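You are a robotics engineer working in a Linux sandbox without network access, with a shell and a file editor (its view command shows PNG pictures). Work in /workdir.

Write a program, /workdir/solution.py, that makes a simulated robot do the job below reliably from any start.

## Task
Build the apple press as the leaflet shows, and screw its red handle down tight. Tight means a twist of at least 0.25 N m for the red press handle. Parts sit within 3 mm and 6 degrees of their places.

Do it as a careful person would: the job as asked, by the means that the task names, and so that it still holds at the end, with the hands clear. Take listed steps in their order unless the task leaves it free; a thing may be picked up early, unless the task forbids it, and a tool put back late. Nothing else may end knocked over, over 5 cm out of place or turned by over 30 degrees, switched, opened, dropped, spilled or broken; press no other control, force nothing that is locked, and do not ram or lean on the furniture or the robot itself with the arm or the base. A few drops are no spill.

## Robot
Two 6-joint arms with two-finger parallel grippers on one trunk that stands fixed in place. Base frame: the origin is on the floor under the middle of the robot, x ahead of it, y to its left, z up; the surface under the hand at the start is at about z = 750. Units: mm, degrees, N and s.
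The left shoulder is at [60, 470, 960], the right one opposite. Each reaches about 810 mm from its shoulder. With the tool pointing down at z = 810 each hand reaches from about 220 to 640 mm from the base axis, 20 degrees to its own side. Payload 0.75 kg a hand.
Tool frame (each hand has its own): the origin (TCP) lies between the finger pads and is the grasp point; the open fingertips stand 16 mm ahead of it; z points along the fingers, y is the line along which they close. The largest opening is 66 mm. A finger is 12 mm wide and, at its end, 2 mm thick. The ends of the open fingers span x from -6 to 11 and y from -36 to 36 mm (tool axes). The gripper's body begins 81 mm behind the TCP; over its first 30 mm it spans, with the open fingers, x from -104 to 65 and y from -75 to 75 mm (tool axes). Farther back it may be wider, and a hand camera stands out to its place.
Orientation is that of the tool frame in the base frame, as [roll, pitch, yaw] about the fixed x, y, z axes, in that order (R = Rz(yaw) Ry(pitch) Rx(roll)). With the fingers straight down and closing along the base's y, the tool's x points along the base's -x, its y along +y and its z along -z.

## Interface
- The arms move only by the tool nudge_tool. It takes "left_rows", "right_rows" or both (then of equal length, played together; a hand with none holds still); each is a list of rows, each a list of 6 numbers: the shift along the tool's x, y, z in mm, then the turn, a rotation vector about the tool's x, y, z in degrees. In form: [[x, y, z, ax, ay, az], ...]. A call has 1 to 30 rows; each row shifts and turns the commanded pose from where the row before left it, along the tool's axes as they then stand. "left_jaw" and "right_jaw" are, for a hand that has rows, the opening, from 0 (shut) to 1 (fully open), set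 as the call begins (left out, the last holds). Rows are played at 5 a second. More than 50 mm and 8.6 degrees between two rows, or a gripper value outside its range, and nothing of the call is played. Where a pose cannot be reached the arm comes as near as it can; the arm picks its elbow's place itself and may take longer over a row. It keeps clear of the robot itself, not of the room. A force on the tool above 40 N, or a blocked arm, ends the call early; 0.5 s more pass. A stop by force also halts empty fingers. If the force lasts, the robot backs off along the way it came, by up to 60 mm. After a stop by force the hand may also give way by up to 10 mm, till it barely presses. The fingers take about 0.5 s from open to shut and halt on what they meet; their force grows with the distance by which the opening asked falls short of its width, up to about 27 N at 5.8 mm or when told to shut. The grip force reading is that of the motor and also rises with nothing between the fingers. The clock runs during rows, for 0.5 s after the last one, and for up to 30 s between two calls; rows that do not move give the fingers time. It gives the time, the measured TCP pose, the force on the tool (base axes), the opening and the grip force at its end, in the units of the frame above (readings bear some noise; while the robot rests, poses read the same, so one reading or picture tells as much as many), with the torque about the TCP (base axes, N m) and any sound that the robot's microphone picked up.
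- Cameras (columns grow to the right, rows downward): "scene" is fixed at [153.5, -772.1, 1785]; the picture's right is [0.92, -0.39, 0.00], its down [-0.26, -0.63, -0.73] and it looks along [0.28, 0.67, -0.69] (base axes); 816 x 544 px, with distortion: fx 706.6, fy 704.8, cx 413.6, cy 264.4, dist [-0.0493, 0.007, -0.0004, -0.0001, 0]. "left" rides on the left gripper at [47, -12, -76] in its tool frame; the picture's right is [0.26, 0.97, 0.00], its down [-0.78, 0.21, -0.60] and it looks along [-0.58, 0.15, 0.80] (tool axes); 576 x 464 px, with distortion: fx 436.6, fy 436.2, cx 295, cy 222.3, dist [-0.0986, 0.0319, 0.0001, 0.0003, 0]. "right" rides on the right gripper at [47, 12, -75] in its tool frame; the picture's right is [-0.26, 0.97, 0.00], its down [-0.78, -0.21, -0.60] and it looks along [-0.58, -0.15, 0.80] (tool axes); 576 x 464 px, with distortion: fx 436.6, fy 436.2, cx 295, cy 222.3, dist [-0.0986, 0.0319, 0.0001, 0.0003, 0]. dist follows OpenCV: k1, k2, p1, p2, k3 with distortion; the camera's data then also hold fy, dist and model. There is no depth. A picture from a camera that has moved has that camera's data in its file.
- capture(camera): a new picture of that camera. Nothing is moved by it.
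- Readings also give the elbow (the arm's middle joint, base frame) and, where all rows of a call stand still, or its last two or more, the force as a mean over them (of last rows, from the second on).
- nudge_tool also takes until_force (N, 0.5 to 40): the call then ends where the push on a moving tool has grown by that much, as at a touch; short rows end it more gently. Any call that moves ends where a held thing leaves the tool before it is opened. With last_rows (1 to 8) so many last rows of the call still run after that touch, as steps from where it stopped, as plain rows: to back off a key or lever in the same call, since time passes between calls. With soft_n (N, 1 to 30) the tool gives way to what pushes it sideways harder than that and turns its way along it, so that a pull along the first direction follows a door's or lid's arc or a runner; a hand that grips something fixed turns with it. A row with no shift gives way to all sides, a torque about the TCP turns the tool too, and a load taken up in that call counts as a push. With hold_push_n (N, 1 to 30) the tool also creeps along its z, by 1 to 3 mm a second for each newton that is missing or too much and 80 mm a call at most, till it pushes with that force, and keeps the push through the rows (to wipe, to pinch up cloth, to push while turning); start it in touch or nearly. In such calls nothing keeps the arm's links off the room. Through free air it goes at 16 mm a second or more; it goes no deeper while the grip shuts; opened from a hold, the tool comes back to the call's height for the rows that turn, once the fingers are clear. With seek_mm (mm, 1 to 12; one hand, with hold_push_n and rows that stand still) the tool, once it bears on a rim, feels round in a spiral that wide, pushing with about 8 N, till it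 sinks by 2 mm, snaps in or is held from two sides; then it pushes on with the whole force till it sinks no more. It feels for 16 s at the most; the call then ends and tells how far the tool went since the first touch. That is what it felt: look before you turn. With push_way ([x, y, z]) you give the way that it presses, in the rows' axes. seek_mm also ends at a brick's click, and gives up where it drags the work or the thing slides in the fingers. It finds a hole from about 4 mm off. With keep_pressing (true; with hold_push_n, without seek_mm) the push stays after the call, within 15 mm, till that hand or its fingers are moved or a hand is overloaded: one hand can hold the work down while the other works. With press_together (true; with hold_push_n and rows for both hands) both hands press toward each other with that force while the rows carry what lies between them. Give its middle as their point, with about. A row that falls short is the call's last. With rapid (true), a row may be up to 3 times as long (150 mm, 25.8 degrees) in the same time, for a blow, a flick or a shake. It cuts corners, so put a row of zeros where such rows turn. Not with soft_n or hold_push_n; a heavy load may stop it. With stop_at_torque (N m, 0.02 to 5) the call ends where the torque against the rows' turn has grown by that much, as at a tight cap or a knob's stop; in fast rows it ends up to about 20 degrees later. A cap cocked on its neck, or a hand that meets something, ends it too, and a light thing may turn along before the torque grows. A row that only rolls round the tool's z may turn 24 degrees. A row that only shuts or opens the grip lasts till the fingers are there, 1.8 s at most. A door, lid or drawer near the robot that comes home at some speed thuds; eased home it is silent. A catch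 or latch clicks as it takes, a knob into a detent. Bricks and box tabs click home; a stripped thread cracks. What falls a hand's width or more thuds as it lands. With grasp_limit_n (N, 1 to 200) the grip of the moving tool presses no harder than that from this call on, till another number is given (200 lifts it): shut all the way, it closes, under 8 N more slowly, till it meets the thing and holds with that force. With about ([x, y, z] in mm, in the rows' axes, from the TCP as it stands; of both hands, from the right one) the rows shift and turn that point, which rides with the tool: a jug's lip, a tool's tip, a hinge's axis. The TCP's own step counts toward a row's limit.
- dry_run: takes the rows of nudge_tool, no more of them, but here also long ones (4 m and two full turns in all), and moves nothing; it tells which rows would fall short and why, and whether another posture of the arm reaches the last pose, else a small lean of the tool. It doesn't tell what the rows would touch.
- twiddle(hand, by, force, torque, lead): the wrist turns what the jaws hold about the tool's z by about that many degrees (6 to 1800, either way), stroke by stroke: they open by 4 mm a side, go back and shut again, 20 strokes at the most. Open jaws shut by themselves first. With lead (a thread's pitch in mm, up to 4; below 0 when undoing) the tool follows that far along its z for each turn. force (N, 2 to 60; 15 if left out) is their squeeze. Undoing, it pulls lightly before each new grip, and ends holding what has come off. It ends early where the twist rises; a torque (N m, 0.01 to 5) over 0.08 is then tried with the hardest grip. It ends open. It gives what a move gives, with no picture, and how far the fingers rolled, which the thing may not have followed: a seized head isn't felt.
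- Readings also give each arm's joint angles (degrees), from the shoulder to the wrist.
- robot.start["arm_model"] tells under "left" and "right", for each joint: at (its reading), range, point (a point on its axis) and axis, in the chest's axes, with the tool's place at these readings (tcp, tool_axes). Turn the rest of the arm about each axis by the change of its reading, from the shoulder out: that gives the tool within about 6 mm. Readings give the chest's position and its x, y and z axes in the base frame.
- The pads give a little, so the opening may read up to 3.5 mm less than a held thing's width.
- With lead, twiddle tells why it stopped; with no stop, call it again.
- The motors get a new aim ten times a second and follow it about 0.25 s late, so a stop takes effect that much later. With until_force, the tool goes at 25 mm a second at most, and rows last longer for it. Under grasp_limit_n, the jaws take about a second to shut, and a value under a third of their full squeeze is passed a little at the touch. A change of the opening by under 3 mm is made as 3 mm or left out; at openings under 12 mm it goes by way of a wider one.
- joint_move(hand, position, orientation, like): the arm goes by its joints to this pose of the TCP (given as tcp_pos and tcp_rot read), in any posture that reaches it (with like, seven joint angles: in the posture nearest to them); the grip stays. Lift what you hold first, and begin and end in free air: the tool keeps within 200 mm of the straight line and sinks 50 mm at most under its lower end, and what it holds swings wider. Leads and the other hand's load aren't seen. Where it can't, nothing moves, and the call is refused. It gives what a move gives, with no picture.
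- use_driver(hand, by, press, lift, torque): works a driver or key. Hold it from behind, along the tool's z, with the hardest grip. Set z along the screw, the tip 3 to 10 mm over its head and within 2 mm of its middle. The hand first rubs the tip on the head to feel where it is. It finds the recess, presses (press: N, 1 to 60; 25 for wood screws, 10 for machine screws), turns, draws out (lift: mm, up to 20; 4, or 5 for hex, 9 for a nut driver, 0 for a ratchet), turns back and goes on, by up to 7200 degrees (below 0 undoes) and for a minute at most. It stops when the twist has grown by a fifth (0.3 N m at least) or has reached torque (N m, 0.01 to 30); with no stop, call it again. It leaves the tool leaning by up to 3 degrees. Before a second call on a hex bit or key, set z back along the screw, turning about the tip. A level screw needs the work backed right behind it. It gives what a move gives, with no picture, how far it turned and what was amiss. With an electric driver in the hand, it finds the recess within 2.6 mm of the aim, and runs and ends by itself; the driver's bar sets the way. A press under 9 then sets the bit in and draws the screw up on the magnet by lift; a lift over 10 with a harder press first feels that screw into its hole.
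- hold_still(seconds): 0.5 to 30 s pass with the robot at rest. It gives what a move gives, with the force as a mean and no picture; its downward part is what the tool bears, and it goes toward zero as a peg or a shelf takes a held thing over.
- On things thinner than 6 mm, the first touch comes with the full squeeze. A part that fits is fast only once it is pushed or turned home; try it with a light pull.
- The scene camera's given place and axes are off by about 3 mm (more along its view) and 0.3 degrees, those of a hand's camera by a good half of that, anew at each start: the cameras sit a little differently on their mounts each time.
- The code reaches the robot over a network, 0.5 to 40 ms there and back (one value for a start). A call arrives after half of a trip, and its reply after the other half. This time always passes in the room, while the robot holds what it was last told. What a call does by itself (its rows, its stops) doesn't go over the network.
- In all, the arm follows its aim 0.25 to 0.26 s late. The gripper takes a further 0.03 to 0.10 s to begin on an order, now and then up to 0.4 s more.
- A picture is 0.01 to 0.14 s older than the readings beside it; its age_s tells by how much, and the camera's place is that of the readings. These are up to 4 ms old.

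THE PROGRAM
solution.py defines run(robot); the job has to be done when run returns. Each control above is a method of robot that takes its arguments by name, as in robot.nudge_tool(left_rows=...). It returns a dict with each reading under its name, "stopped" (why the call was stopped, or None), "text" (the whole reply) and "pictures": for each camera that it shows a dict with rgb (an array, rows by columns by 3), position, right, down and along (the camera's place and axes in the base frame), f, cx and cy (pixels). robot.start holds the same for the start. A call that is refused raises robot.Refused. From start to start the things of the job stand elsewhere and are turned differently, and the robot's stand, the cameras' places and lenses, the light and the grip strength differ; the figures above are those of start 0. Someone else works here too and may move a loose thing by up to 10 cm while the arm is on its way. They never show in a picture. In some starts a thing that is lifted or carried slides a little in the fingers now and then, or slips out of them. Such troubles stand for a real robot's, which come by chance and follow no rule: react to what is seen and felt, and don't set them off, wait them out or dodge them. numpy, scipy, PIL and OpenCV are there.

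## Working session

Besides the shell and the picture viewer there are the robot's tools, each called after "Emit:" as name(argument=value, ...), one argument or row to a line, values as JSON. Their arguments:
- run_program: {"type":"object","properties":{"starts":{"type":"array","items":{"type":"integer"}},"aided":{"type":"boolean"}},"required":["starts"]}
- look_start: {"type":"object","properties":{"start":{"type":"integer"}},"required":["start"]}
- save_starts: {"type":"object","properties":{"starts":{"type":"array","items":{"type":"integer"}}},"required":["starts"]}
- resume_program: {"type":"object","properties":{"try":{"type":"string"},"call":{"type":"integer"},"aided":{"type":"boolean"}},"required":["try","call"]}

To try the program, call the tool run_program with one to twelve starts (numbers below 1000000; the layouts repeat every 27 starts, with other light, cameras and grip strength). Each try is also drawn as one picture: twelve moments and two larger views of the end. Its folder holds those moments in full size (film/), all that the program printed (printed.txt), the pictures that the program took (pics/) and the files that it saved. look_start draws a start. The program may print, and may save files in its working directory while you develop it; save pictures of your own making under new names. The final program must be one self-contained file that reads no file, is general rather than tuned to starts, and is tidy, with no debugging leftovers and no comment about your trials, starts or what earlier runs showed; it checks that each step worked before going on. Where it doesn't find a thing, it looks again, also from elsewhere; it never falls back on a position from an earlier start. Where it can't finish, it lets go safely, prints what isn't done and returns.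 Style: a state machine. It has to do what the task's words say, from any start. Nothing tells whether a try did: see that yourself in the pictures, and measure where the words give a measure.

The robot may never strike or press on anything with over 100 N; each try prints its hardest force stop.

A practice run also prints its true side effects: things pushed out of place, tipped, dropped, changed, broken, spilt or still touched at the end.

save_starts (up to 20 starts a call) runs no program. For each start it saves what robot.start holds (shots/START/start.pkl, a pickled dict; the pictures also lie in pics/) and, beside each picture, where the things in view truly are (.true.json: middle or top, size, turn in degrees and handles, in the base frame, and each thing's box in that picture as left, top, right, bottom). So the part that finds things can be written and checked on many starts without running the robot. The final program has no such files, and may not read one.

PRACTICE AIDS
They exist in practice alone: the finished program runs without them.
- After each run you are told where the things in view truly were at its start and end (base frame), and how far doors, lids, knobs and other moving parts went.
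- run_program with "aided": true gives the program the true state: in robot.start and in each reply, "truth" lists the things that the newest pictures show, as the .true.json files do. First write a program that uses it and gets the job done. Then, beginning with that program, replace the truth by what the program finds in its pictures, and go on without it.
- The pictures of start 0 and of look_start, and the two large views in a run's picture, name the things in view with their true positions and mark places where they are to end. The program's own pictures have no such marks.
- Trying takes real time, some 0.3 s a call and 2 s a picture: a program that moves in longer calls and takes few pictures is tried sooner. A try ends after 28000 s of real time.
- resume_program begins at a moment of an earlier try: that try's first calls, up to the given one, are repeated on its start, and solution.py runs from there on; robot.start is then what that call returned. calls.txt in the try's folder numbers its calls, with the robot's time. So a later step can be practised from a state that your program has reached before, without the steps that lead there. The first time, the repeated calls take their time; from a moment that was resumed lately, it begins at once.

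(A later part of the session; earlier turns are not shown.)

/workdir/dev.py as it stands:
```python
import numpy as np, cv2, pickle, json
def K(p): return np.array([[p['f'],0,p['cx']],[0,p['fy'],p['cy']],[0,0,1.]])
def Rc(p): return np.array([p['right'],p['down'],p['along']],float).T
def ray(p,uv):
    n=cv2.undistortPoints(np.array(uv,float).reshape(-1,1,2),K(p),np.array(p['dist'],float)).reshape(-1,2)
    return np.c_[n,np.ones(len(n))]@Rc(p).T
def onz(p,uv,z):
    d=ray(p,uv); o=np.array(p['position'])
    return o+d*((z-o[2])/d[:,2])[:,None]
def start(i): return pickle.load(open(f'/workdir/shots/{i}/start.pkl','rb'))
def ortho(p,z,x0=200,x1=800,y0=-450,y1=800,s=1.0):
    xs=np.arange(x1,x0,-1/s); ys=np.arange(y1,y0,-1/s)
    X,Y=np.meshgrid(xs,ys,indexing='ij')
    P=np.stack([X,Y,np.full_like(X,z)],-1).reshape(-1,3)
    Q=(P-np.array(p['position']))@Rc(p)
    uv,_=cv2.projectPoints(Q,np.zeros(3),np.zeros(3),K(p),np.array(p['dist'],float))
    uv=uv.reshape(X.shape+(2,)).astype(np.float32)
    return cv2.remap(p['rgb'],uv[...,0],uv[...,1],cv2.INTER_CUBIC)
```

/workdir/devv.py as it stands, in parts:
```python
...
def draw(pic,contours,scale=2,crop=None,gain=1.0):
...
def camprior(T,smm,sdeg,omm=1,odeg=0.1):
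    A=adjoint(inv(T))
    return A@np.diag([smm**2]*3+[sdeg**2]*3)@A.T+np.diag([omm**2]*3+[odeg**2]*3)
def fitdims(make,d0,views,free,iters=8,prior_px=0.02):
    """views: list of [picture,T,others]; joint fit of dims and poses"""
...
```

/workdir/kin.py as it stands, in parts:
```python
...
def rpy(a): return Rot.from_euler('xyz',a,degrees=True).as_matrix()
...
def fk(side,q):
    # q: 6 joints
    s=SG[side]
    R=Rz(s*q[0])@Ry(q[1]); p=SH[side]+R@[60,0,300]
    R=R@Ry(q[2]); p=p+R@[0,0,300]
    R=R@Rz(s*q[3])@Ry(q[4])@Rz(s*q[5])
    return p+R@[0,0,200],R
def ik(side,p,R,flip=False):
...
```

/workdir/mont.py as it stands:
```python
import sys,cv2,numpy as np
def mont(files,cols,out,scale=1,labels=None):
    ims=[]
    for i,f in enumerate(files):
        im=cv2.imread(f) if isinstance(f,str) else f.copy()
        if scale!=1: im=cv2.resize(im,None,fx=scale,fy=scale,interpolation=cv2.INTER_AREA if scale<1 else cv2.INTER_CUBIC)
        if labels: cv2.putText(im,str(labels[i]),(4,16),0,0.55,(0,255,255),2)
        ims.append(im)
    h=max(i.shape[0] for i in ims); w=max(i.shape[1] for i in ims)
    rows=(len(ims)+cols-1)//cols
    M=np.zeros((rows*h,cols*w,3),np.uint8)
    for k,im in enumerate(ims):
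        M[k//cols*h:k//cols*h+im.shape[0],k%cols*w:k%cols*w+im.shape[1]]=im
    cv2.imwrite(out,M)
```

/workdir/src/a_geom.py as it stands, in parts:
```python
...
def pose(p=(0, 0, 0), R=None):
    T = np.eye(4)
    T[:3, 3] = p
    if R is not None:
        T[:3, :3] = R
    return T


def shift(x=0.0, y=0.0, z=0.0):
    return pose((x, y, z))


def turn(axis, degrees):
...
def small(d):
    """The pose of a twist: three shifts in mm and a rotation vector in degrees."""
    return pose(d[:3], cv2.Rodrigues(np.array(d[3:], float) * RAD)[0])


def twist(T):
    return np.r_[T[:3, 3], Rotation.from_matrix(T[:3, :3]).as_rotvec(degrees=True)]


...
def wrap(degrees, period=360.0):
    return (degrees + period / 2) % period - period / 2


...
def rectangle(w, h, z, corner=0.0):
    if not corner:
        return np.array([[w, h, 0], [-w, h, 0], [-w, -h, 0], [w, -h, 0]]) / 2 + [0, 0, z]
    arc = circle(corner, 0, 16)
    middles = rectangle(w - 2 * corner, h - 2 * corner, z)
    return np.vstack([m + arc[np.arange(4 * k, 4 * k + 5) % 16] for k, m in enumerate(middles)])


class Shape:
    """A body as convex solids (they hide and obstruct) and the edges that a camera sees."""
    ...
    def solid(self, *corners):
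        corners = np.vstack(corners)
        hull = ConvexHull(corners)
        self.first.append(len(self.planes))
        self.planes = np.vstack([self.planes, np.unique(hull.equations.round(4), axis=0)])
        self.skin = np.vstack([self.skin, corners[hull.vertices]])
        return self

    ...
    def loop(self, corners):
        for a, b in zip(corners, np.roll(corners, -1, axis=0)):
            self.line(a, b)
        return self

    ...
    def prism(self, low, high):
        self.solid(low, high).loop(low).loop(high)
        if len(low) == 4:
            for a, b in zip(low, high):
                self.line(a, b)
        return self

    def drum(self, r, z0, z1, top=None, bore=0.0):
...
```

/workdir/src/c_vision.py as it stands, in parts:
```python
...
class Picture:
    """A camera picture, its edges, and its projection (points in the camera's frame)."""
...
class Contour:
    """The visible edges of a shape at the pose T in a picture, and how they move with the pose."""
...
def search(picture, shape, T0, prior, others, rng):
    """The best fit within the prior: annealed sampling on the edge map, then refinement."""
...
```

View /workdir/v/a.png

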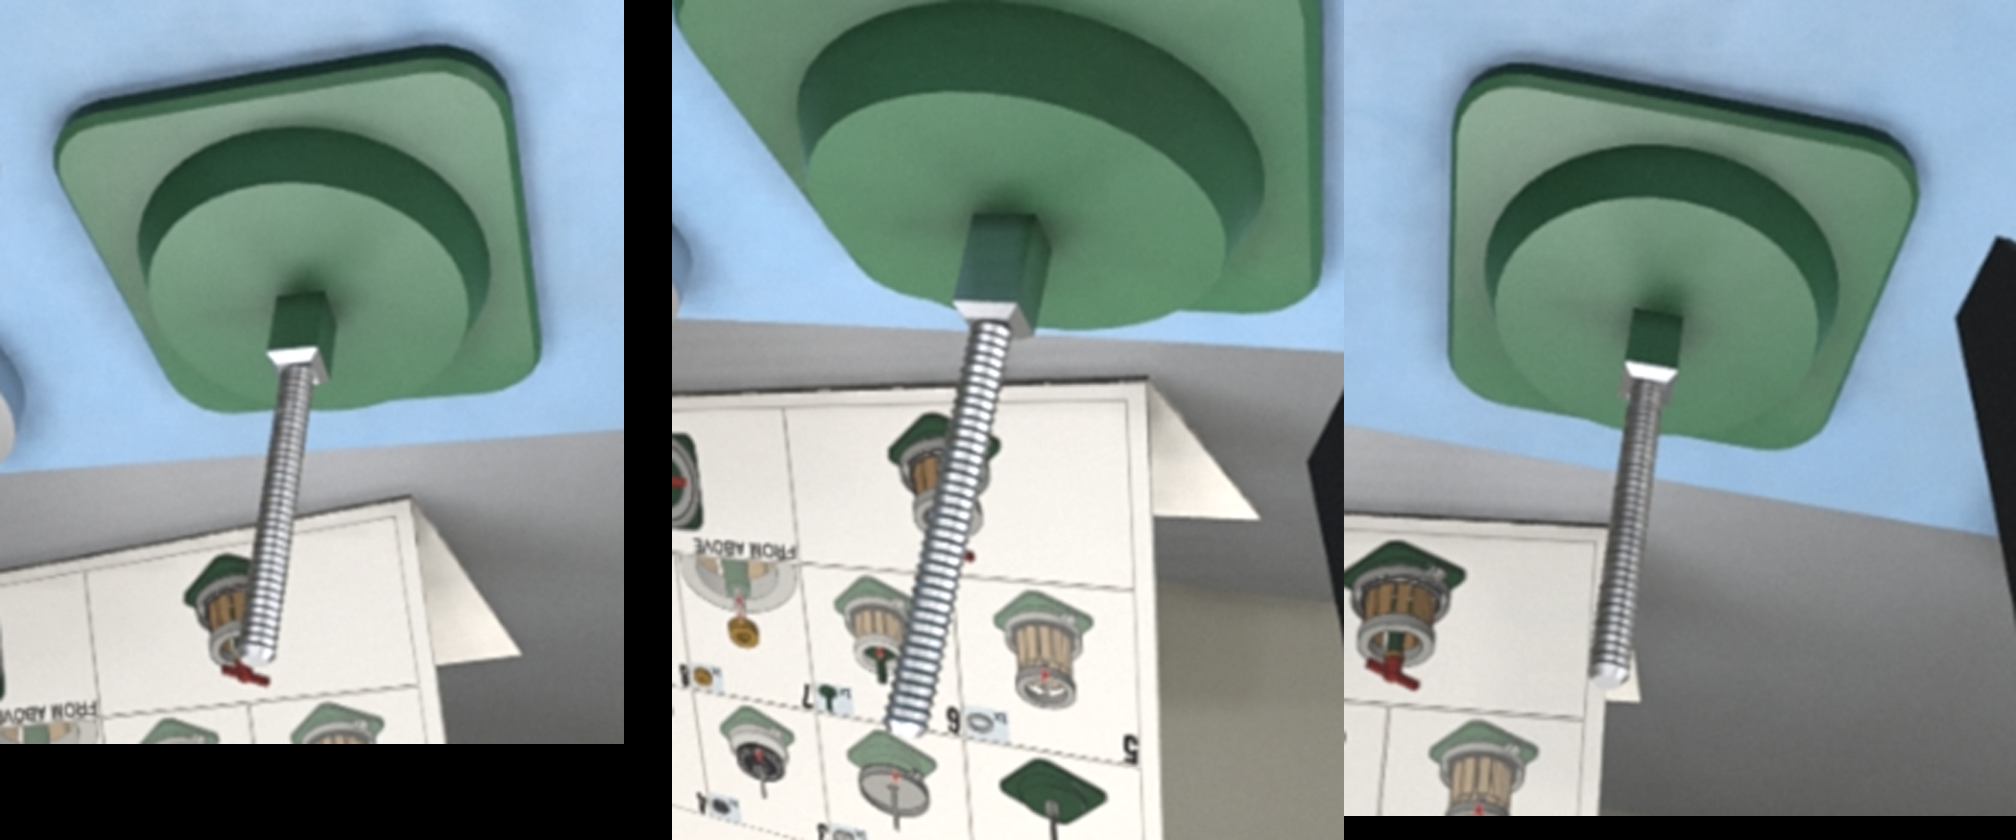

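```bash
cd /workdir; cat > t1.py <<'E'
from devv import *
import time
def stand(d):
    s=Shape(4)
    a,b,c=rectangle(d['w'],d['w'],0,d['c']),rectangle(d['w'],d['w'],d['t1'],d['c']),rectangle(d['w2'],d['w2'],d['t'],d['c2'])
    s.solid(a,b,c).loop(a).loop(b).loop(c)
    s.drum(d['r0'],d['t'],d['h'],d['r1'])
    s.prism(rectangle(d['k'],d['k'],d['h']),rectangle(d['k'],d['k'],d['hk']))
    s.solid(rectangle(d['k'],d['k'],d['hk']),rectangle(11,11,d['hk']+5))
    s.drum(d['rs'],d['hk']+5,d['H']-d['ch'])
    s.rim(d['rt'],d['H'])
    return s
D=dict(w=160,c=25,t1=6,t=12,w2=152,c2=22,r0=61,r1=55,h=34,k=17,hk=60,rs=5.7,H=168,ch=2,rt=4)
if __name__=='__main__':
  rng=np.random.default_rng(0)
  L=pickle.load(open('runs/006_start0/log.pkl','rb'))[0][5:47]+pickle.load(open('runs/006_start2/log.pkl','rb'))[0][5:47]
  W=shift(533,180,762)
  pics=[Picture(l['pic']) for l in L]
  for rep in range(3):
    views=[]
    for pic in pics:
      T0=inv(pic.told)@W
      f=search(pic,stand(D),T0,camprior(T0,5,3),[],rng)
      print(round(f.score,2),end=' ')
      views.append([pic,f.T,[]])
    D=fitdims(stand,D,views,[k for k in D if k!='H'],10)
  mont([draw(v[0],[Contour(v[0],stand(D),v[1])],2,640) for v in views[::16]],3,'v/a.png')
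  pickle.dump([v[1] for v in views],open('standT.pkl','wb'))
E
python3 t1.py
```

```text
0.63 0.68 0.68 0.65 0.7 0.69 0.72 0.7 0.65 0.6 0.65 0.71 0.65 0.68 0.72 0.72 0.72 0.66 0.68 0.65 0.63 0.68 0.64 0.69 0.64 0.66 0.69 0.68 0.72 0.7 0.68 0.73 0.71 0.68 0.71 0.77 0.71 0.78 0.68 0.71 0.7 0.7 0.57 0.65 0.61 0.61 0.65 0.54 0.67 0.62 0.65 0.59 0.63 0.67 0.65 0.65 0.68 0.68 0.68 0.61 0.63 0.6 0.68 0.64 0.59 0.7 0.61 0.63 0.63 0.66 0.61 0.66 0.56 0.57 0.59 0.58 0.63 0.68 0.65 0.66 0.64 0.68 0.65 0.68 {'w': np.float64(162.51), 'c': np.float64(26.0), 't1': np.float64(-0.05), 't': np.float64(6.79), 'w2': np.float64(154.41), 'c2': np.float64(21.97), 'r0': np.float64(61.93), 'r1': np.float64(57.96), 'h': np.float64(25.76), 'k': np.float64(17.92), 'hk': np.float64(54.25), 'rs': np.float64(5.69), 'ch': np.float64(2.23), 'rt': np.float64(3.82)} score 0.737 sd [0.07 0.05 0.05 0.04 0.07 0.08 0.03 0.03 0.05 0.03 0.08 0.01 0.05 0.02]
0.76 0.86 0.86 0.84 0.87 0.77 0.82 0.82 0.81 0.68 0.83 0.85 0.84 0.85 0.87 0.89 0.88 0.81 0.81 0.81 0.79 0.86 0.76 0.85 0.75 0.76 0.84 0.81 0.81 0.83 0.79 0.87 0.84 0.86 0.84 0.85 0.88 0.93 0.85 0.88 0.85 0.84 0.74 0.84 0.78 0.76 0.8 0.71 0.74 0.78 0.76 0.64 0.79 0.8 0.83 0.82 0.84 0.85 0.84 0.77 0.71 0.77 0.77 0.82 0.69 0.82 0.71 0.73 0.77 0.75 0.69 0.77 0.65 0.73 0.69 0.76 0.68 0.81 0.81 0.78 0.82 0.85 0.77 0.83 {'w': np.float64(162.92), 'c': np.float64(26.07), 't1': np.float64(-0.0), 't': np.float64(6.52), 'w2': np.float64(154.71), 'c2': np.float64(21.82), 'r0': np.float64(60.92), 'r1': np.float64(58.12), 'h': np.float64(25.81), 'k': np.float64(18.19), 'hk': np.float64(53.56), 'rs': np.float64(5.79), 'ch': np.float64(2.33), 'rt': np.float64(3.9)} score 0.807 sd [0.06 0.05 0.06 0.04 0.06 0.07 0.03 0.03 0.04 0.03 0.07 0.01 0.05 0.02]
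0.77 0.88 0.88 0.85 0.87 0.78 0.82 0.82 0.8 0.68 0.84 0.86 0.87 0.85 0.87 0.88 0.88 0.82 0.81 0.82 0.79 0.86 0.77 0.84 0.76 0.77 0.84 0.82 0.8 0.84 0.79 0.9 0.84 0.9 0.84 0.84 0.89 0.92 0.89 0.88 0.85 0.86 0.75 0.85 0.81 0.77 0.82 0.72 0.74 0.79 0.77 0.65 0.8 0.82 0.86 0.82 0.84 0.85 0.86 0.78 0.7 0.78 0.78 0.83 0.71 0.82 0.72 0.74 0.78 0.76 0.68 0.79 0.66 0.77 0.69 0.79 0.69 0.81 0.81 0.8 0.86 0.85 0.78 0.86 {'w': np.float64(163.02), 'c': np.float64(26.1), 't1': np.float64(0.01), 't': np.float64(6.56), 'w2': np.float64(154.8), 'c2': np.float64(21.84), 'r0': np.float64(58.75), 'r1': np.float64(58.16), 'h': np.float64(25.82), 'k': np.float64(18.21), 'hk': np.float64(53.58), 'rs': np.float64(5.8), 'ch': np.float64(2.33), 'rt': np.float64(3.9)} score 0.817 sd [0.06 0.05 0.04 0.04 0.06 0.07 0.04 0.03 0.05 0.03 0.07 0.01 0.05 0.02]
```

View /workdir/v/a.png

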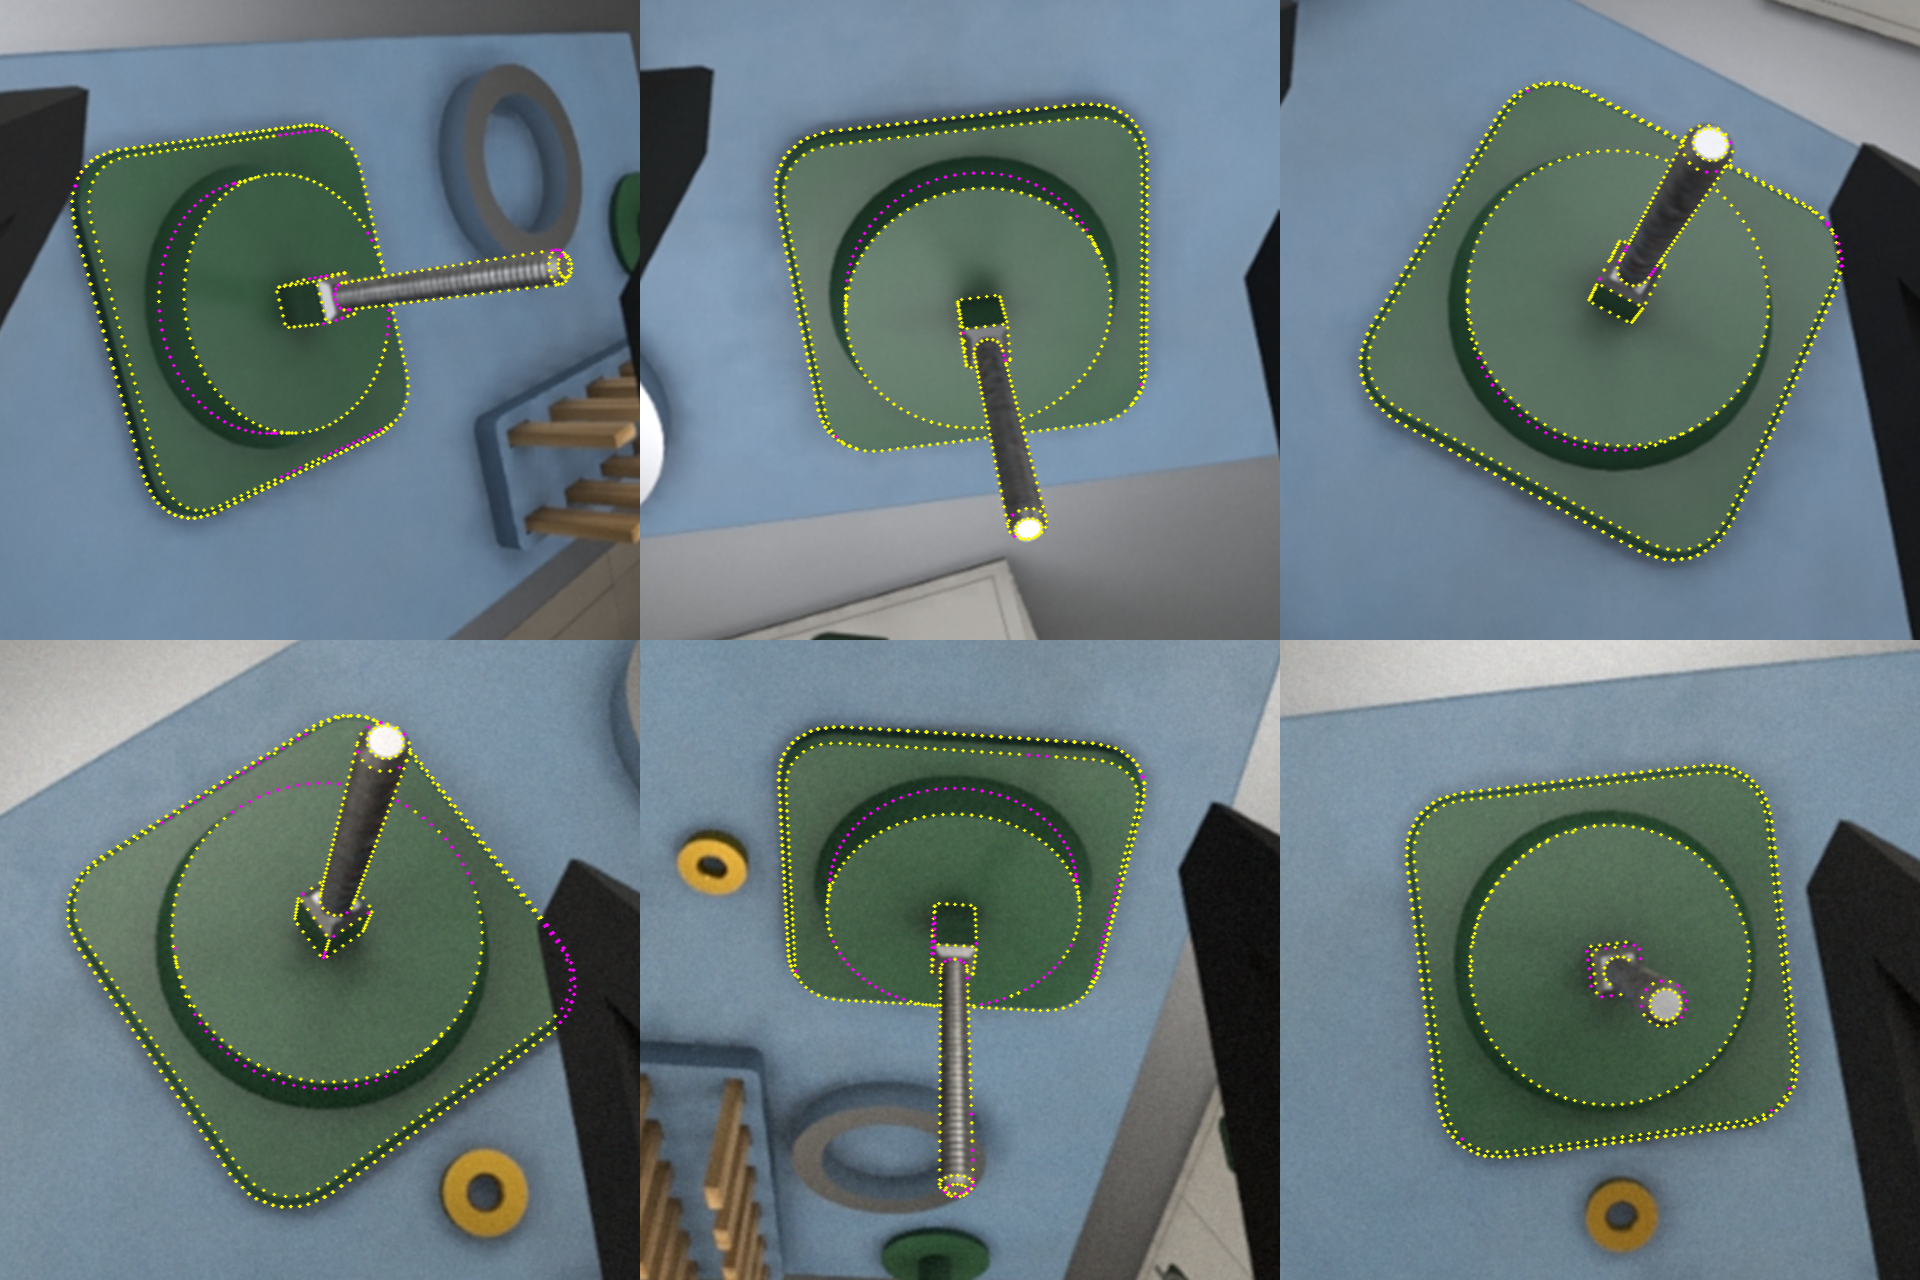

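```bash
cd /workdir; sed -i 's/^D=dict.*/D=dict(w=158,c=25,t1=5.5,t=11.5,w2=150,c2=21,r0=64,r1=56.3,h=30,k=17.6,hk=57,rs=5.7,H=168,ch=2.2,rt=3.8)/; s/for rep in range(3)/for rep in range(2)/; s/      print(round(f.score,2),end=. .)//' t1.py; python3 t1.py; cat >> t1.py <<'E'
E
```

```text
{'w': np.float64(163.32), 'c': np.float64(26.15), 't1': np.float64(-0.04), 't': np.float64(6.7), 'w2': np.float64(155.05), 'c2': np.float64(21.82), 'r0': np.float64(66.35), 'r1': np.float64(58.28), 'h': np.float64(25.72), 'k': np.float64(18.24), 'hk': np.float64(53.5), 'rs': np.float64(5.81), 'ch': np.float64(2.28), 'rt': np.float64(3.91)} score 0.852 sd [0.07 0.05 0.04 0.04 0.07 0.07 0.03 0.03 0.04 0.03 0.07 0.01 0.05 0.02]
{'w': np.float64(163.42), 'c': np.float64(26.18), 't1': np.float64(-0.05), 't': np.float64(6.75), 'w2': np.float64(155.17), 'c2': np.float64(21.87), 'r0': np.float64(66.39), 'r1': np.float64(58.32), 'h': np.float64(25.74), 'k': np.float64(18.25), 'hk': np.float64(53.51), 'rs': np.float64(5.82), 'ch': np.float64(2.29), 'rt': np.float64(3.92)} score 0.851 sd [0.07 0.05 0.04 0.04 0.07 0.07 0.03 0.03 0.04 0.03 0.07 0.01 0.05 0.02]
```

View /workdir/v/a.png

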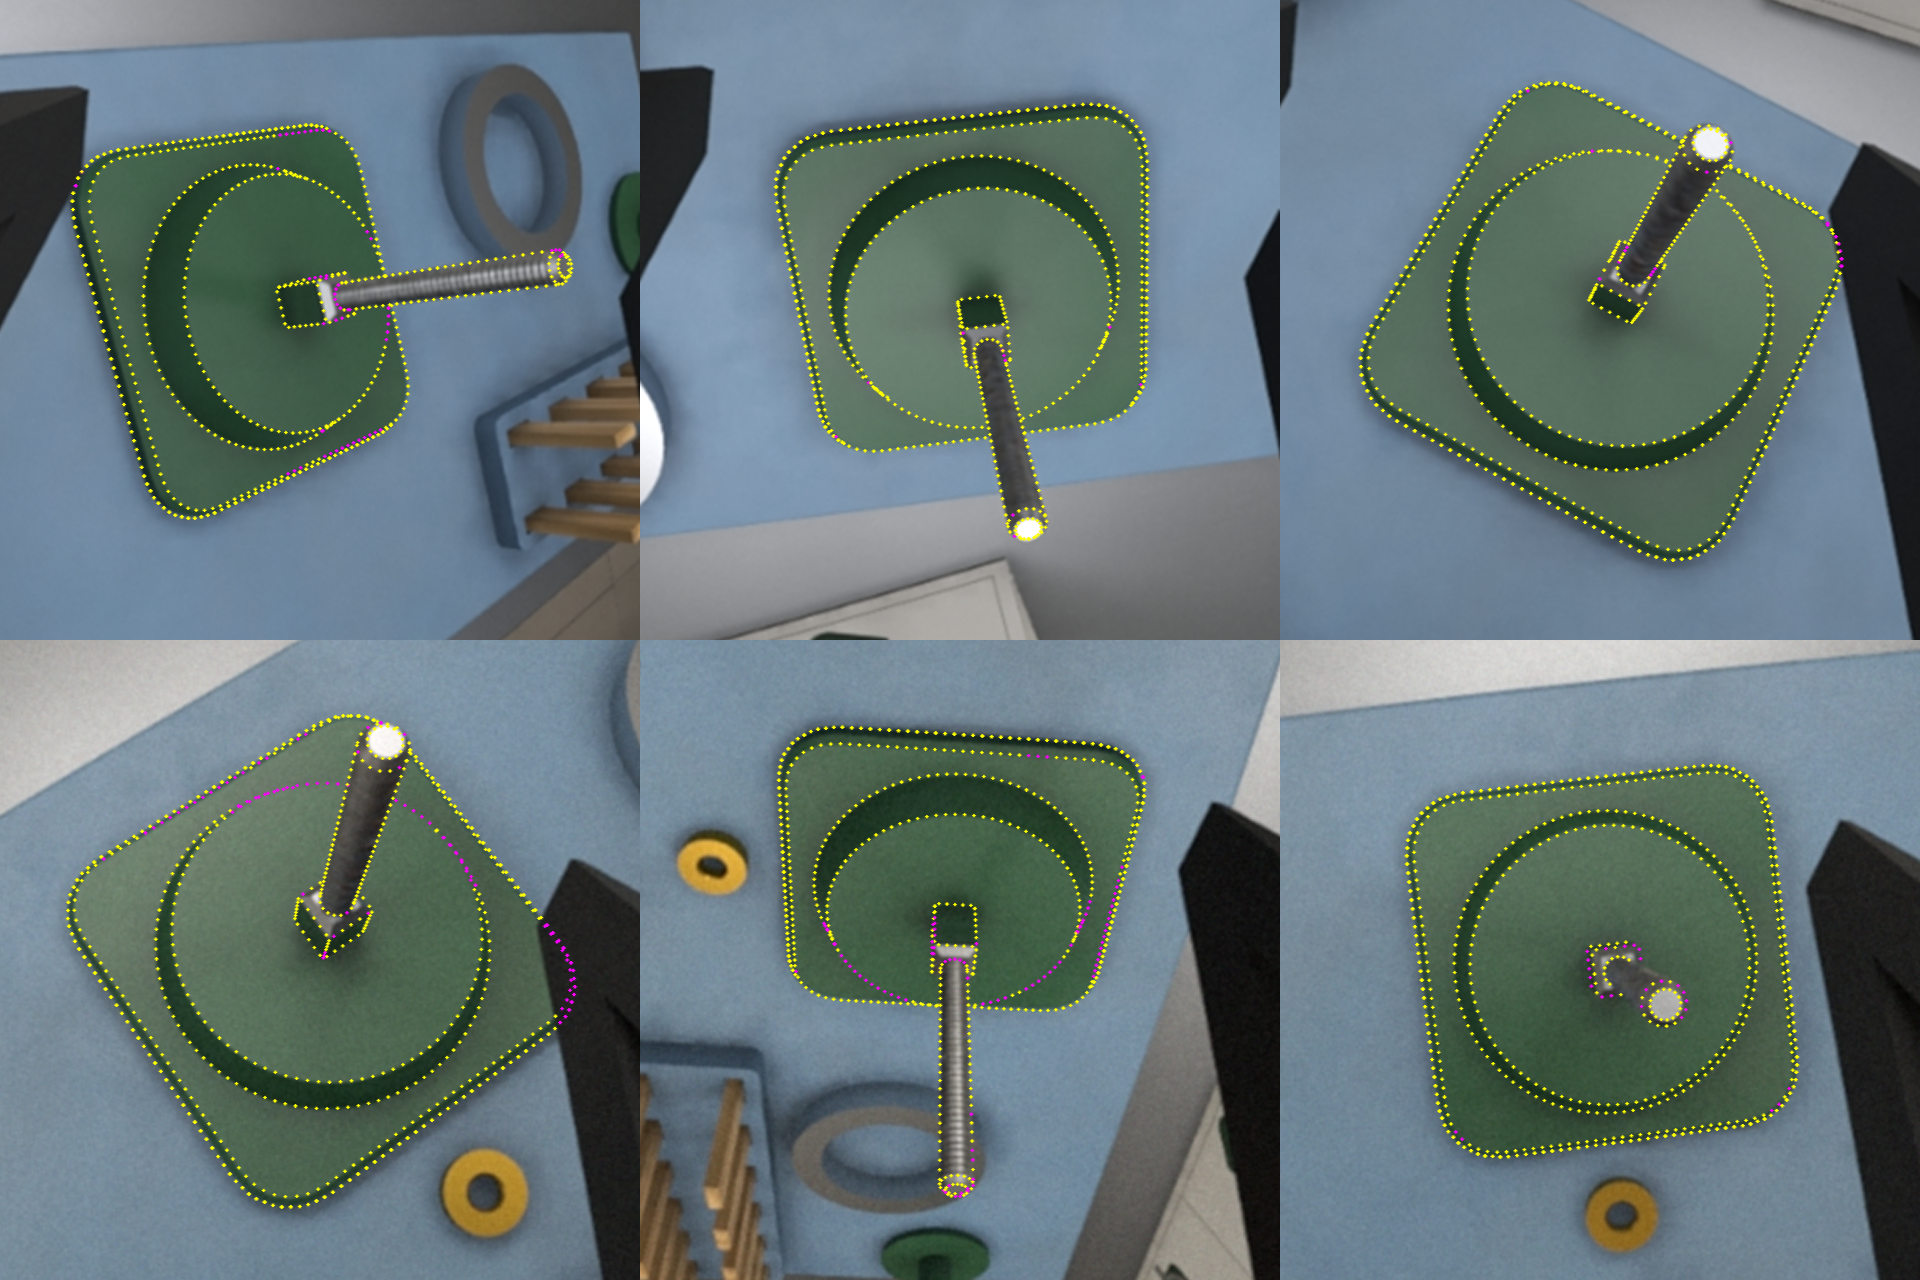

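```bash
cd /workdir; cat > t2.py <<'E'
from devv import *
from kin import fk,ik,rpy
import dev
for i in (0,1,2,3,4,5,6,7,27,28):
    s=dev.start(i)
    for side in ('left','right'):
        p=s['pictures'][side]; pic=Picture(p); T=pose(s[side+'_tcp_pos'],rpy(s[side+'_tcp_rot']))
        M=inv(T)@pic.told
        print(i,side,M[:3,3],M[:3,2].round(3),M[:3,0].round(3),p['f'],p['cx'],p['cy'],p['rgb'].shape[:2],end=' | ')
    print(s['pictures']['scene']['rgb'].shape,s['pictures']['scene']['f'],s['chest position'])
Ts=pickle.load(open('standT.pkl','rb'))
import matplotlib; matplotlib.use('Agg'); import matplotlib.pyplot as plt
E
python3 t2.py
```

```text
0 left [ 47.6  -12.79 -75.39] [-0.58  0.15  0.8 ] [0.26 0.97 0.  ] 436.6 295.0 222.3 (464, 576) | 0 right [ 47.51  12.87 -74.92] [-0.58 -0.15  0.8 ] [-0.26  0.97 -0.  ] 436.6 295.0 222.3 (464, 576) | (544, 816, 3) 706.6 [-0.0, -0.2, 959.9]
1 left [ 47.5  -12.02 -75.33] [-0.58  0.15  0.8 ] [ 0.25  0.97 -0.  ] 436.6 295.0 222.3 (464, 576) | 1 right [ 46.71  13.21 -75.09] [-0.58 -0.15  0.8 ] [-0.26  0.97 -0.  ] 436.6 295.0 222.3 (464, 576) | (544, 816, 3) 706.6 [-0.0, 0.0, 960.0]
2 left [ 46.92 -13.01 -75.3 ] [-0.58  0.15  0.8 ] [ 0.26  0.97 -0.  ] 436.6 295.0 222.3 (464, 576) | 2 right [ 48.05  12.5  -75.05] [-0.58 -0.15  0.8 ] [-0.26  0.97  0.  ] 436.6 295.0 222.3 (464, 576) | (544, 816, 3) 618.7 [-0.1, 0.0, 959.9]
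3 left [ 47.1  -12.39 -75.16] [-0.58  0.15  0.8 ] [ 0.26  0.97 -0.  ] 436.6 295.0 222.3 (464, 576) | 3 right [ 46.52  11.92 -74.97] [-0.58 -0.15  0.8 ] [-0.26  0.97  0.  ] 436.6 295.0 222.3 (464, 576) | (544, 816, 3) 653.4 [0.1, 0.1, 960.0]
4 left [ 47.1  -11.79 -75.09] [-0.58  0.15  0.8 ] [ 0.25  0.97 -0.  ] 436.6 295.0 222.3 (464, 576) | 4 right [ 46.36  12.09 -75.05] [-0.58 -0.15  0.8 ] [-0.26  0.97 -0.  ] 436.6 295.0 222.3 (464, 576) | (544, 816, 3) 605.7 [-0.1, 0.0, 959.9]
5 left [ 47.66 -13.03 -75.12] [-0.58  0.15  0.8 ] [ 0.26  0.97 -0.  ] 436.6 295.0 222.3 (464, 576) | 5 right [ 47.45  13.5  -75.07] [-0.58 -0.15  0.8 ] [-0.26  0.97 -0.  ] 436.6 295.0 222.3 (464, 576) | (544, 816, 3) 590.8 [-0.1, -0.0, 960.2]
6 left [ 47.6  -13.22 -75.44] [-0.58  0.15  0.8 ] [0.26 0.97 0.  ] 436.6 295.0 222.3 (464, 576) | 6 right [ 47.26  13.14 -74.83] [-0.58 -0.15  0.8 ] [-0.26  0.97  0.  ] 436.6 295.0 222.3 (464, 576) | (544, 816, 3) 706.6 [-0.1, -0.0, 960.0]
7 left [ 47.67 -12.13 -75.11] [-0.58  0.15  0.8 ] [ 0.26  0.97 -0.  ] 436.6 295.0 222.3 (464, 576) | 7 right [ 46.58  12.86 -75.01] [-0.58 -0.15  0.8 ] [-0.26  0.97 -0.  ] 436.6 295.0 222.3 (464, 576) | (544, 816, 3) 706.6 [-0.1, 0.1, 960.1]
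27 left [ 46.6  -12.59 -75.3 ] [-0.58  0.15  0.8 ] [0.26 0.97 0.  ] 436.6 295.0 222.3 (464, 576) | 27 right [ 47.29  11.97 -74.99] [-0.58 -0.15  0.8 ] [-0.26  0.97  0.  ] 436.6 295.0 222.3 (464, 576) | (544, 816, 3) 593.8 [0.0, 0.0, 960.0]
28 left [ 47.72 -12.94 -75.17] [-0.58  0.15  0.8 ] [ 0.26  0.97 -0.  ] 436.6 295.0 222.3 (464, 576) | 28 right [ 47.78  13.07 -75.2 ] [-0.58 -0.15  0.8 ] [-0.26  0.97  0.  ] 436.6 295.0 222.3 (464, 576) | (544, 816, 3) 606.2 [0.1, -0.1, 959.9]Traceback (most recent call last):
  File "/workdir/t2.py", line 12, in <module>
    import matplotlib; matplotlib.use('Agg'); import matplotlib.pyplot as plt
    ^^^^^^^^^^^^^^^^^
ModuleNotFoundError: No module named 'matplotlib'
```

```bash
cd /workdir; cat > t2.py <<'E'
from devv import *
from kin import fk,ik,rpy
from scipy.optimize import least_squares
Ts=pickle.load(open('standT.pkl','rb'))
out=[]
for k,run in enumerate(('006_start0','006_start2')):
    L=pickle.load(open(f'runs/{run}/log.pkl','rb'))[0][5:47]
    pics=[Picture(l['pic']) for l in L]
    tools=[pose(l['r']['left_tcp_pos'],rpy(l['r']['left_tcp_rot'])) for l in L]
    M=inv(tools[0])@pics[0].told
    M=M@small(np.mean([twist(inv(M)@inv(t)@p.told) for t,p in zip(tools,pics)],0))
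    print('mount scatter',np.std([twist(inv(M)@inv(t)@p.told) for t,p in zip(tools,pics)],0))
    Q=[np.delete(l['r']['left_joint angles'],2) for l in L]
    print('fk scatter',np.std([twist(inv(pose(*fk('left',q)))@t) for q,t in zip(Q,tools)],0))
    T=Ts[42*k:42*k+42]
    def true(x,i):
        A=T[i].copy(); A[:3,3]*=x[0]
        return shift(533+x[1],180+x[2],765.5+x[3])@inv(A)@inv(M)
    for i in range(0,42,2):
        A=true([0.979,0,0,0],i); q=ik('left',A[:3,3],A[:3,:3]); q0=ik('left',tools[i][:3,3],tools[i][:3,:3])
        print(Q[i].round(0),'e',wrap(q-q0),'tool',twist(inv(tools[i])@A))
    out.append((Q,tools,M,T))
pickle.dump(out,open('cal.pkl','wb'))
E
python3 t2.py
```

```text
mount scatter [0.41 0.3  0.27 0.08 0.06 0.05]
fk scatter [0.36 0.35 0.38 0.05 0.05 0.05]
[ -5.  14.  96.  61.  58. 126.] e [ 0.79 -0.75  1.45  0.18 -2.01  2.44] tool [-2.76  2.17  3.3   0.93  0.45 -2.6 ]
[ 26.  16.  81.   5.  46. 167.] e [ 0.5  -0.35  1.59 -0.52 -2.08  3.51] tool [-2.19  3.33  3.12  0.28  0.76 -2.82]
[  9.   9. 105.  60.  42. 103.] e [ 0.91  0.01  0.41 -0.48 -1.81  3.47] tool [-1.06  1.44  4.19  0.98 -0.28 -2.79]
[ 24.  -0. 113.  30.  21. 137.] e [ 0.67  0.74 -0.38 -2.   -0.79  4.94] tool [ 0.31  1.5   4.65  0.45 -0.16 -2.7 ]
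[ 19.  39.  44.  14.  74. 168.] e [ 0.77 -2.72  5.81 -0.67 -4.41  2.78] tool [-4.59  4.93  3.13  0.78  1.11 -2.59]
[  5.  16.  89.  52.  52. 124.] e [ 0.91 -0.64  1.52 -0.1  -2.27  2.59] tool [-2.31  3.08  3.93  1.05  0.32 -2.49]
[ 28.   4.  91.   4.  39. 166.] e [ 0.57  0.26  0.63 -0.85 -1.39  3.85] tool [-0.78  3.16  4.3   0.26  0.42 -2.83]
[ 32.  32.  47.   9. 114.  13.] e [ 0.1   1.31 -1.04  0.15 -0.23  3.13] tool [-6.18 -1.7   4.99  0.12  0.09 -3.01]
[ 42.  28.  53.   0. 110.  20.] e [-0.16  0.86 -0.48  0.31 -0.59  2.89] tool [-5.18 -1.56  4.06  0.37 -0.08 -2.95]
[ 20.   9.  91.   3.  79. -53.] e [ 1.02  0.73 -0.57 -0.46 -0.5   4.15] tool [-7.07  0.11  2.61 -0.5   0.15 -3.06]
[38.  9. 89. -2. 81. 19.] e [ 0.19  1.21 -1.13 -0.03 -0.16  3.23] tool [-5.49 -3.27  2.78  0.   -0.09 -3.03]
[  8.  20.  71.   5.  90. -88.] e [ 1.14 -0.17  0.64 -0.62 -1.18  4.05] tool [-6.81  1.02  2.77 -0.66  0.56 -2.94]
[50.  4. 98. -6. 69. 43.] e [-0.38  0.93 -0.89  0.44 -0.36  2.41] tool [-4.7  -2.73  2.5   0.45  0.04 -2.94]
[ 25.  25.  63. -11.  98. -68.] e [ 0.99  0.52  0.06 -0.51 -0.68  3.96] tool [-7.73  0.73  2.68 -0.54  0.45 -2.95]
[  60.   23.   84.  -62.   73. -112.] e [-0.42 -0.13  0.75  0.55 -1.49  3.46] tool [-3.07  2.36  3.97 -1.05 -0.41 -3.32]
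[  53.   33.   60.  -53.   82. -126.] e [-0.13 -0.88  2.36  0.24 -1.85  4.46] tool [-4.39  1.63  3.18 -0.93  0.11 -3.42]
[ 52.  16.  89. -55.  70. -97.] e [-0.03  0.54  0.04  0.31 -0.89  3.17] tool [-3.96  4.21  3.09 -0.58 -0.41 -2.86]
[  51.   12.   84.  -48.   64. -128.] e [-0.28  0.18  0.52  0.51 -1.35  3.11] tool [-2.09  3.36  4.1  -0.92 -0.1  -3.06]
[ 57.  10. 106. -72.  63. -80.] e [-0.12  0.63 -0.33  0.38 -0.93  2.88] tool [-3.57  4.41  2.55 -0.61 -0.64 -2.86]
[  31.   20.   68.  -14.   60. -161.] e [ 0.6  -0.61  2.08 -0.9  -2.04  4.16] tool [-3.73  4.05  2.52 -0.01  0.81 -2.89]
[  33.   15.   81.  -24.   61. -124.] e [ 0.9   0.22  0.72 -1.1  -0.94  4.33] tool [-4.89  4.99  2.29 -0.15  0.63 -2.69]
mount scatter [0.46 0.26 0.22 0.04 0.04 0.03]
fk scatter [0.34 0.36 0.29 0.05 0.04 0.05]
[ -5.  14.  96.  61.  58. 126.] e [ 1.21 -0.21  0.66 -0.13 -1.28 -5.34] tool [-2.44  4.97  6.65  0.25 -0.26  5.77]
[ 26.  16.  81.   5.  45. 168.] e [ 0.43  0.32  0.75 -0.17 -1.08 -5.06] tool [-2.81  3.64  5.71 -0.08 -0.    5.45]
[  8.   9. 105.  60.  42. 102.] e [ 1.18  0.56 -0.22 -0.87 -1.05 -4.47] tool [-0.84  3.88  7.26  0.07 -0.7   5.65]
[ 24.   0. 112.  31.  21. 136.] e [ 0.68  1.38 -0.94 -1.67  0.01 -3.58] tool [-0.67  2.97  7.72 -0.23 -0.76  5.5 ]
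[ 19.  39.  44.  14.  75. 167.] e [ 0.76 -1.56  3.81 -0.46 -2.81 -5.52] tool [-3.73  5.46  4.91  0.41  0.34  5.8 ]
[  5.  16.  89.  52.  52. 125.] e [ 1.23 -0.06  0.66 -0.64 -1.38 -5.06] tool [-2.21  5.36  6.91  0.38 -0.44  5.86]
[ 28.   4.  91.   4.  40. 165.] e [ 0.34  0.82  0.07 -0.07 -0.59 -5.09] tool [-2.09  3.    6.88 -0.23 -0.27  5.35]
[ 32.  32.  46.   9. 115.  13.] e [-0.25  1.96 -2.   -0.04  0.77 -5.46] tool [-6.85  1.9   4.78 -0.1   0.68  5.2 ]
[ 42.  28.  52.  -0. 110.  20.] e [-0.72  1.15 -0.85  0.17  0.09 -6.11] tool [-5.97  3.38  4.47  0.17  0.46  5.45]
[ 20.   9.  91.   3.  79. -53.] e [ 0.68  1.41 -1.27 -0.53  0.05 -4.6 ] tool [-5.94  3.02  3.74 -0.11  0.55  5.38]
[38. 10. 89. -2. 81. 18.] e [-0.36  1.48 -1.3  -0.13  0.4  -5.59] tool [-5.76  1.2   3.98 -0.28  0.53  5.26]
[  8.  20.  71.   5.  90. -88.] e [ 0.98  0.56 -0.04 -0.48 -0.79 -4.44] tool [-5.93  2.9   4.89 -0.2   0.47  5.38]
[50.  4. 98. -6. 69. 42.] e [-0.94  1.03 -0.8   0.45  0.04 -6.4 ] tool [-5.63  1.65  4.05 -0.02  0.46  5.34]
[ 25.  25.  63. -11.  98. -68.] e [ 0.62  1.25 -0.99 -0.48 -0.03 -4.8 ] tool [-6.06  3.4   3.51 -0.1   0.55  5.39]
[  60.   23.   84.  -62.   73. -112.] e [-1.03  0.11  0.28  0.92 -1.76 -5.51] tool [-1.62  1.21  8.03 -1.12 -0.72  5.01]
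[  53.   33.   60.  -53.   82. -126.] e [-0.62 -0.3   1.35  0.72 -1.56 -4.55] tool [-2.96  1.2   6.79 -0.85 -0.38  4.88]
[ 52.  17.  89. -55.  70. -97.] e [-0.63  1.15 -0.94  0.84 -0.73 -5.95] tool [-1.82  4.38  7.1  -0.26 -0.85  5.43]
[  51.   12.   85.  -48.   64. -128.] e [-0.82  0.71 -0.11  1.05 -1.26 -5.9 ] tool [-1.45  2.32  8.12 -0.84 -0.59  5.29]
[ 57.  10. 106. -72.  63. -79.] e [-0.95  0.98 -0.99  0.72 -1.41 -6.21] tool [-1.36  3.89  7.56 -0.49 -0.95  5.43]
[  31.   20.   68.  -14.   60. -160.] e [ 0.33  0.06  1.23 -0.35 -1.39 -4.71] tool [-3.46  3.29  5.32 -0.09  0.2   5.42]
[  33.   15.   80.  -24.   61. -124.] e [ 0.56  0.87 -0.07 -0.62 -0.51 -4.55] tool [-3.57  4.86  5.28  0.1   0.16  5.61]
```

```bash
cd /workdir; cat > t3.py <<'E'
from devv import *
from kin import fk,ik,rpy
from scipy.optimize import least_squares
out=pickle.load(open('cal.pkl','rb'))
def frames(q,s=-1):
    F=[shift(60,-470*s,960)@turn('z',s*q[0])]
    F.append(F[-1]@turn('y',q[1])); F.append(F[-1]@shift(60,0,300)@turn('y',q[2]))
    F.append(F[-1]@shift(0,0,300)@turn('z',s*q[3])); F.append(F[-1]@turn('y',q[4])); F.append(F[-1]@turn('z',s*q[5])@shift(0,0,200))
    return F
def torques(q):
    F=frames(q); 
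    masses=[(1,F[1]@[20,0,200,1],0.8),(2,F[2]@[0,0,130,1],0.35),(3,F[3]@[0,0,-50,1],0.4),(4,F[4]@[0,0,45,1],0.12),(5,F[5]@[-25,0,-100,1],0.6)]
    t=np.zeros(6)
    for j in range(6):
        ax=F[j][:3,'zyyzyz'[j]=='y' and 1 or 2]*(1 if 'zyyzyz'[j]=='y' else -1)
        for l,p,m in masses:
            if l>=j: t[j]+=ax@np.cross(p[:3]-F[j][:3,3],[0,0,-9.81*m])/1000
    return t
for Q,tools,M,T in out:
    TQ=[torques(q) for q in Q]
    D=[np.sign(Q[i]-Q[i-1]) for i in range(len(Q))]
    def res(x,use,raw=False):
        r=[]
        for i in range(len(Q)):
            A=T[i].copy(); A[:3,3]*=0.979+x[0]/100
            e=x[10:16]+use[0]*x[16:22]*TQ[i]+use[1]*x[22:28]*np.tanh(TQ[i]/0.05)+use[2]*x[28:34]*D[i]
            cam=frames(Q[i]+e)[-1]@inv(frames(Q[i])[-1])@tools[i]@M@small(x[4:10])
            W=shift(533+x[1],180+x[2],765.5+x[3])
            d=twist(inv(W@shift(0,0,100))@cam@A@shift(0,0,100)); r.append(d)
        if raw: return np.array(r)
        return np.r_[(np.array(r)/[.6,.6,.6,.15,.15,.15]).ravel(),x/np.r_[3,.5,.5,3,[1.5]*3,[.2]*3,[3]*6,[.5]*6,[.5]*12]]
    for use in ((0,0,0),(1,0,0),(1,1,0),(1,1,1)):
        s=least_squares(res,np.zeros(34),args=(use,),loss='soft_l1'); x=s.x
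        print(use,'rms',res(x,use,True).std(0),'scale',(0.979+x[0]/100).round(4),'W',x[1:4],'mount',x[4:10],'\n   off',x[10:16],'comp',x[16:22],'play',x[22:28],'dir',x[28:34])
print(np.array(TQ).min(0),np.array(TQ).max(0))
E
python3 t3.py
```

```text
(0, 0, 0) rms [0.24 0.24 0.41 0.42 0.33 0.09] scale 0.9909 W [ 4.46  0.99 -3.23] mount [-0.03  0.78  2.5   0.13  0.03  0.01] 
   off [-0.13  0.56 -0.46  0.04 -0.62  2.77] comp [0. 0. 0. 0. 0. 0.] play [0. 0. 0. 0. 0. 0.] dir [0. 0. 0. 0. 0. 0.]
(1, 0, 0) rms [0.33 0.34 0.67 0.25 0.25 0.1 ] scale 0.9884 W [ 5.25  0.68 -8.23] mount [-0.36 -0.18  6.99  0.23  0.04  0.03] 
   off [-0.14  0.89 -1.39  0.03 -0.75  2.76] comp [-0.   -0.04  0.28  1.02  0.32  1.27] play [0. 0. 0. 0. 0. 0.] dir [0. 0. 0. 0. 0. 0.]
(1, 1, 0) rms [0.32 0.38 0.65 0.24 0.25 0.11] scale 0.9881 W [ 5.32  0.62 -8.69] mount [-0.37 -0.2   7.3   0.23  0.04  0.03] 
   off [-0.14  0.87 -1.28  0.03 -0.78  2.76] comp [ 0.   -0.04  0.26  0.93  0.24  0.08] play [-0.    0.02 -0.03  0.01  0.01  0.25] dir [0. 0. 0. 0. 0. 0.]
(1, 1, 1) rms [0.33 0.38 0.63 0.23 0.24 0.11] scale 0.9894 W [ 5.46  0.67 -9.11] mount [-0.37 -0.26  7.19  0.22  0.05  0.04] 
   off [-0.16  0.84 -1.3   0.03 -0.78  2.74] comp [-0.   -0.04  0.27  0.84  0.21  0.09] play [-0.    0.02 -0.03  0.04  0.02  0.26] dir [ 0.01  0.    0.02 -0.01  0.    0.02]
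(0, 0, 0) rms [0.26 0.25 0.49 0.49 0.43 0.08] scale 0.9911 W [ 0.11  0.53 -1.84] mount [ 1.82 -0.19  3.2  -0.05  0.11  0.07] 
   off [ 0.03  0.24 -0.14 -0.05 -0.04 -5.4 ] comp [0. 0. 0. 0. 0. 0.] play [0. 0. 0. 0. 0. 0.] dir [0. 0. 0. 0. 0. 0.]
(1, 0, 0) rms [0.41 0.43 0.74 0.24 0.3  0.1 ] scale 0.9863 W [ 0.38  0.21 -8.92] mount [ 1.71 -1.25  9.83  0.14  0.13  0.08] 
   off [ 0.03  0.52 -1.09 -0.04 -0.22 -5.41] comp [ 0.   -0.04  0.32  1.53  0.61  1.63] play [0. 0. 0. 0. 0. 0.] dir [0. 0. 0. 0. 0. 0.]
(1, 1, 0) rms [0.39 0.47 0.72 0.23 0.29 0.11] scale 0.9858 W [ 0.41  0.19 -9.49] mount [ 1.72 -1.27 10.2   0.14  0.12  0.08] 
   off [ 0.03  0.51 -1.   -0.03 -0.26 -5.41] comp [ 0.   -0.04  0.31  1.52  0.46  0.06] play [ 0.    0.01 -0.03 -0.02  0.02  0.3 ] dir [0. 0. 0. 0. 0. 0.]
(1, 1, 1) rms [0.37 0.47 0.7  0.22 0.28 0.11] scale 0.9873 W [  0.5    0.24 -10.02] mount [ 1.73 -1.36 10.1   0.13  0.13  0.09] 
   off [ 0.    0.46 -1.08 -0.02 -0.25 -5.43] comp [-0.   -0.03  0.34  1.38  0.39  0.07] play [ 0.    0.01 -0.03  0.03  0.03  0.32] dir [ 0.02  0.01  0.02 -0.02  0.    0.03]
[ 0.    3.34  3.16 -0.55 -0.25 -0.08] [0.   8.12 3.88 0.47 0.35 0.07]
```

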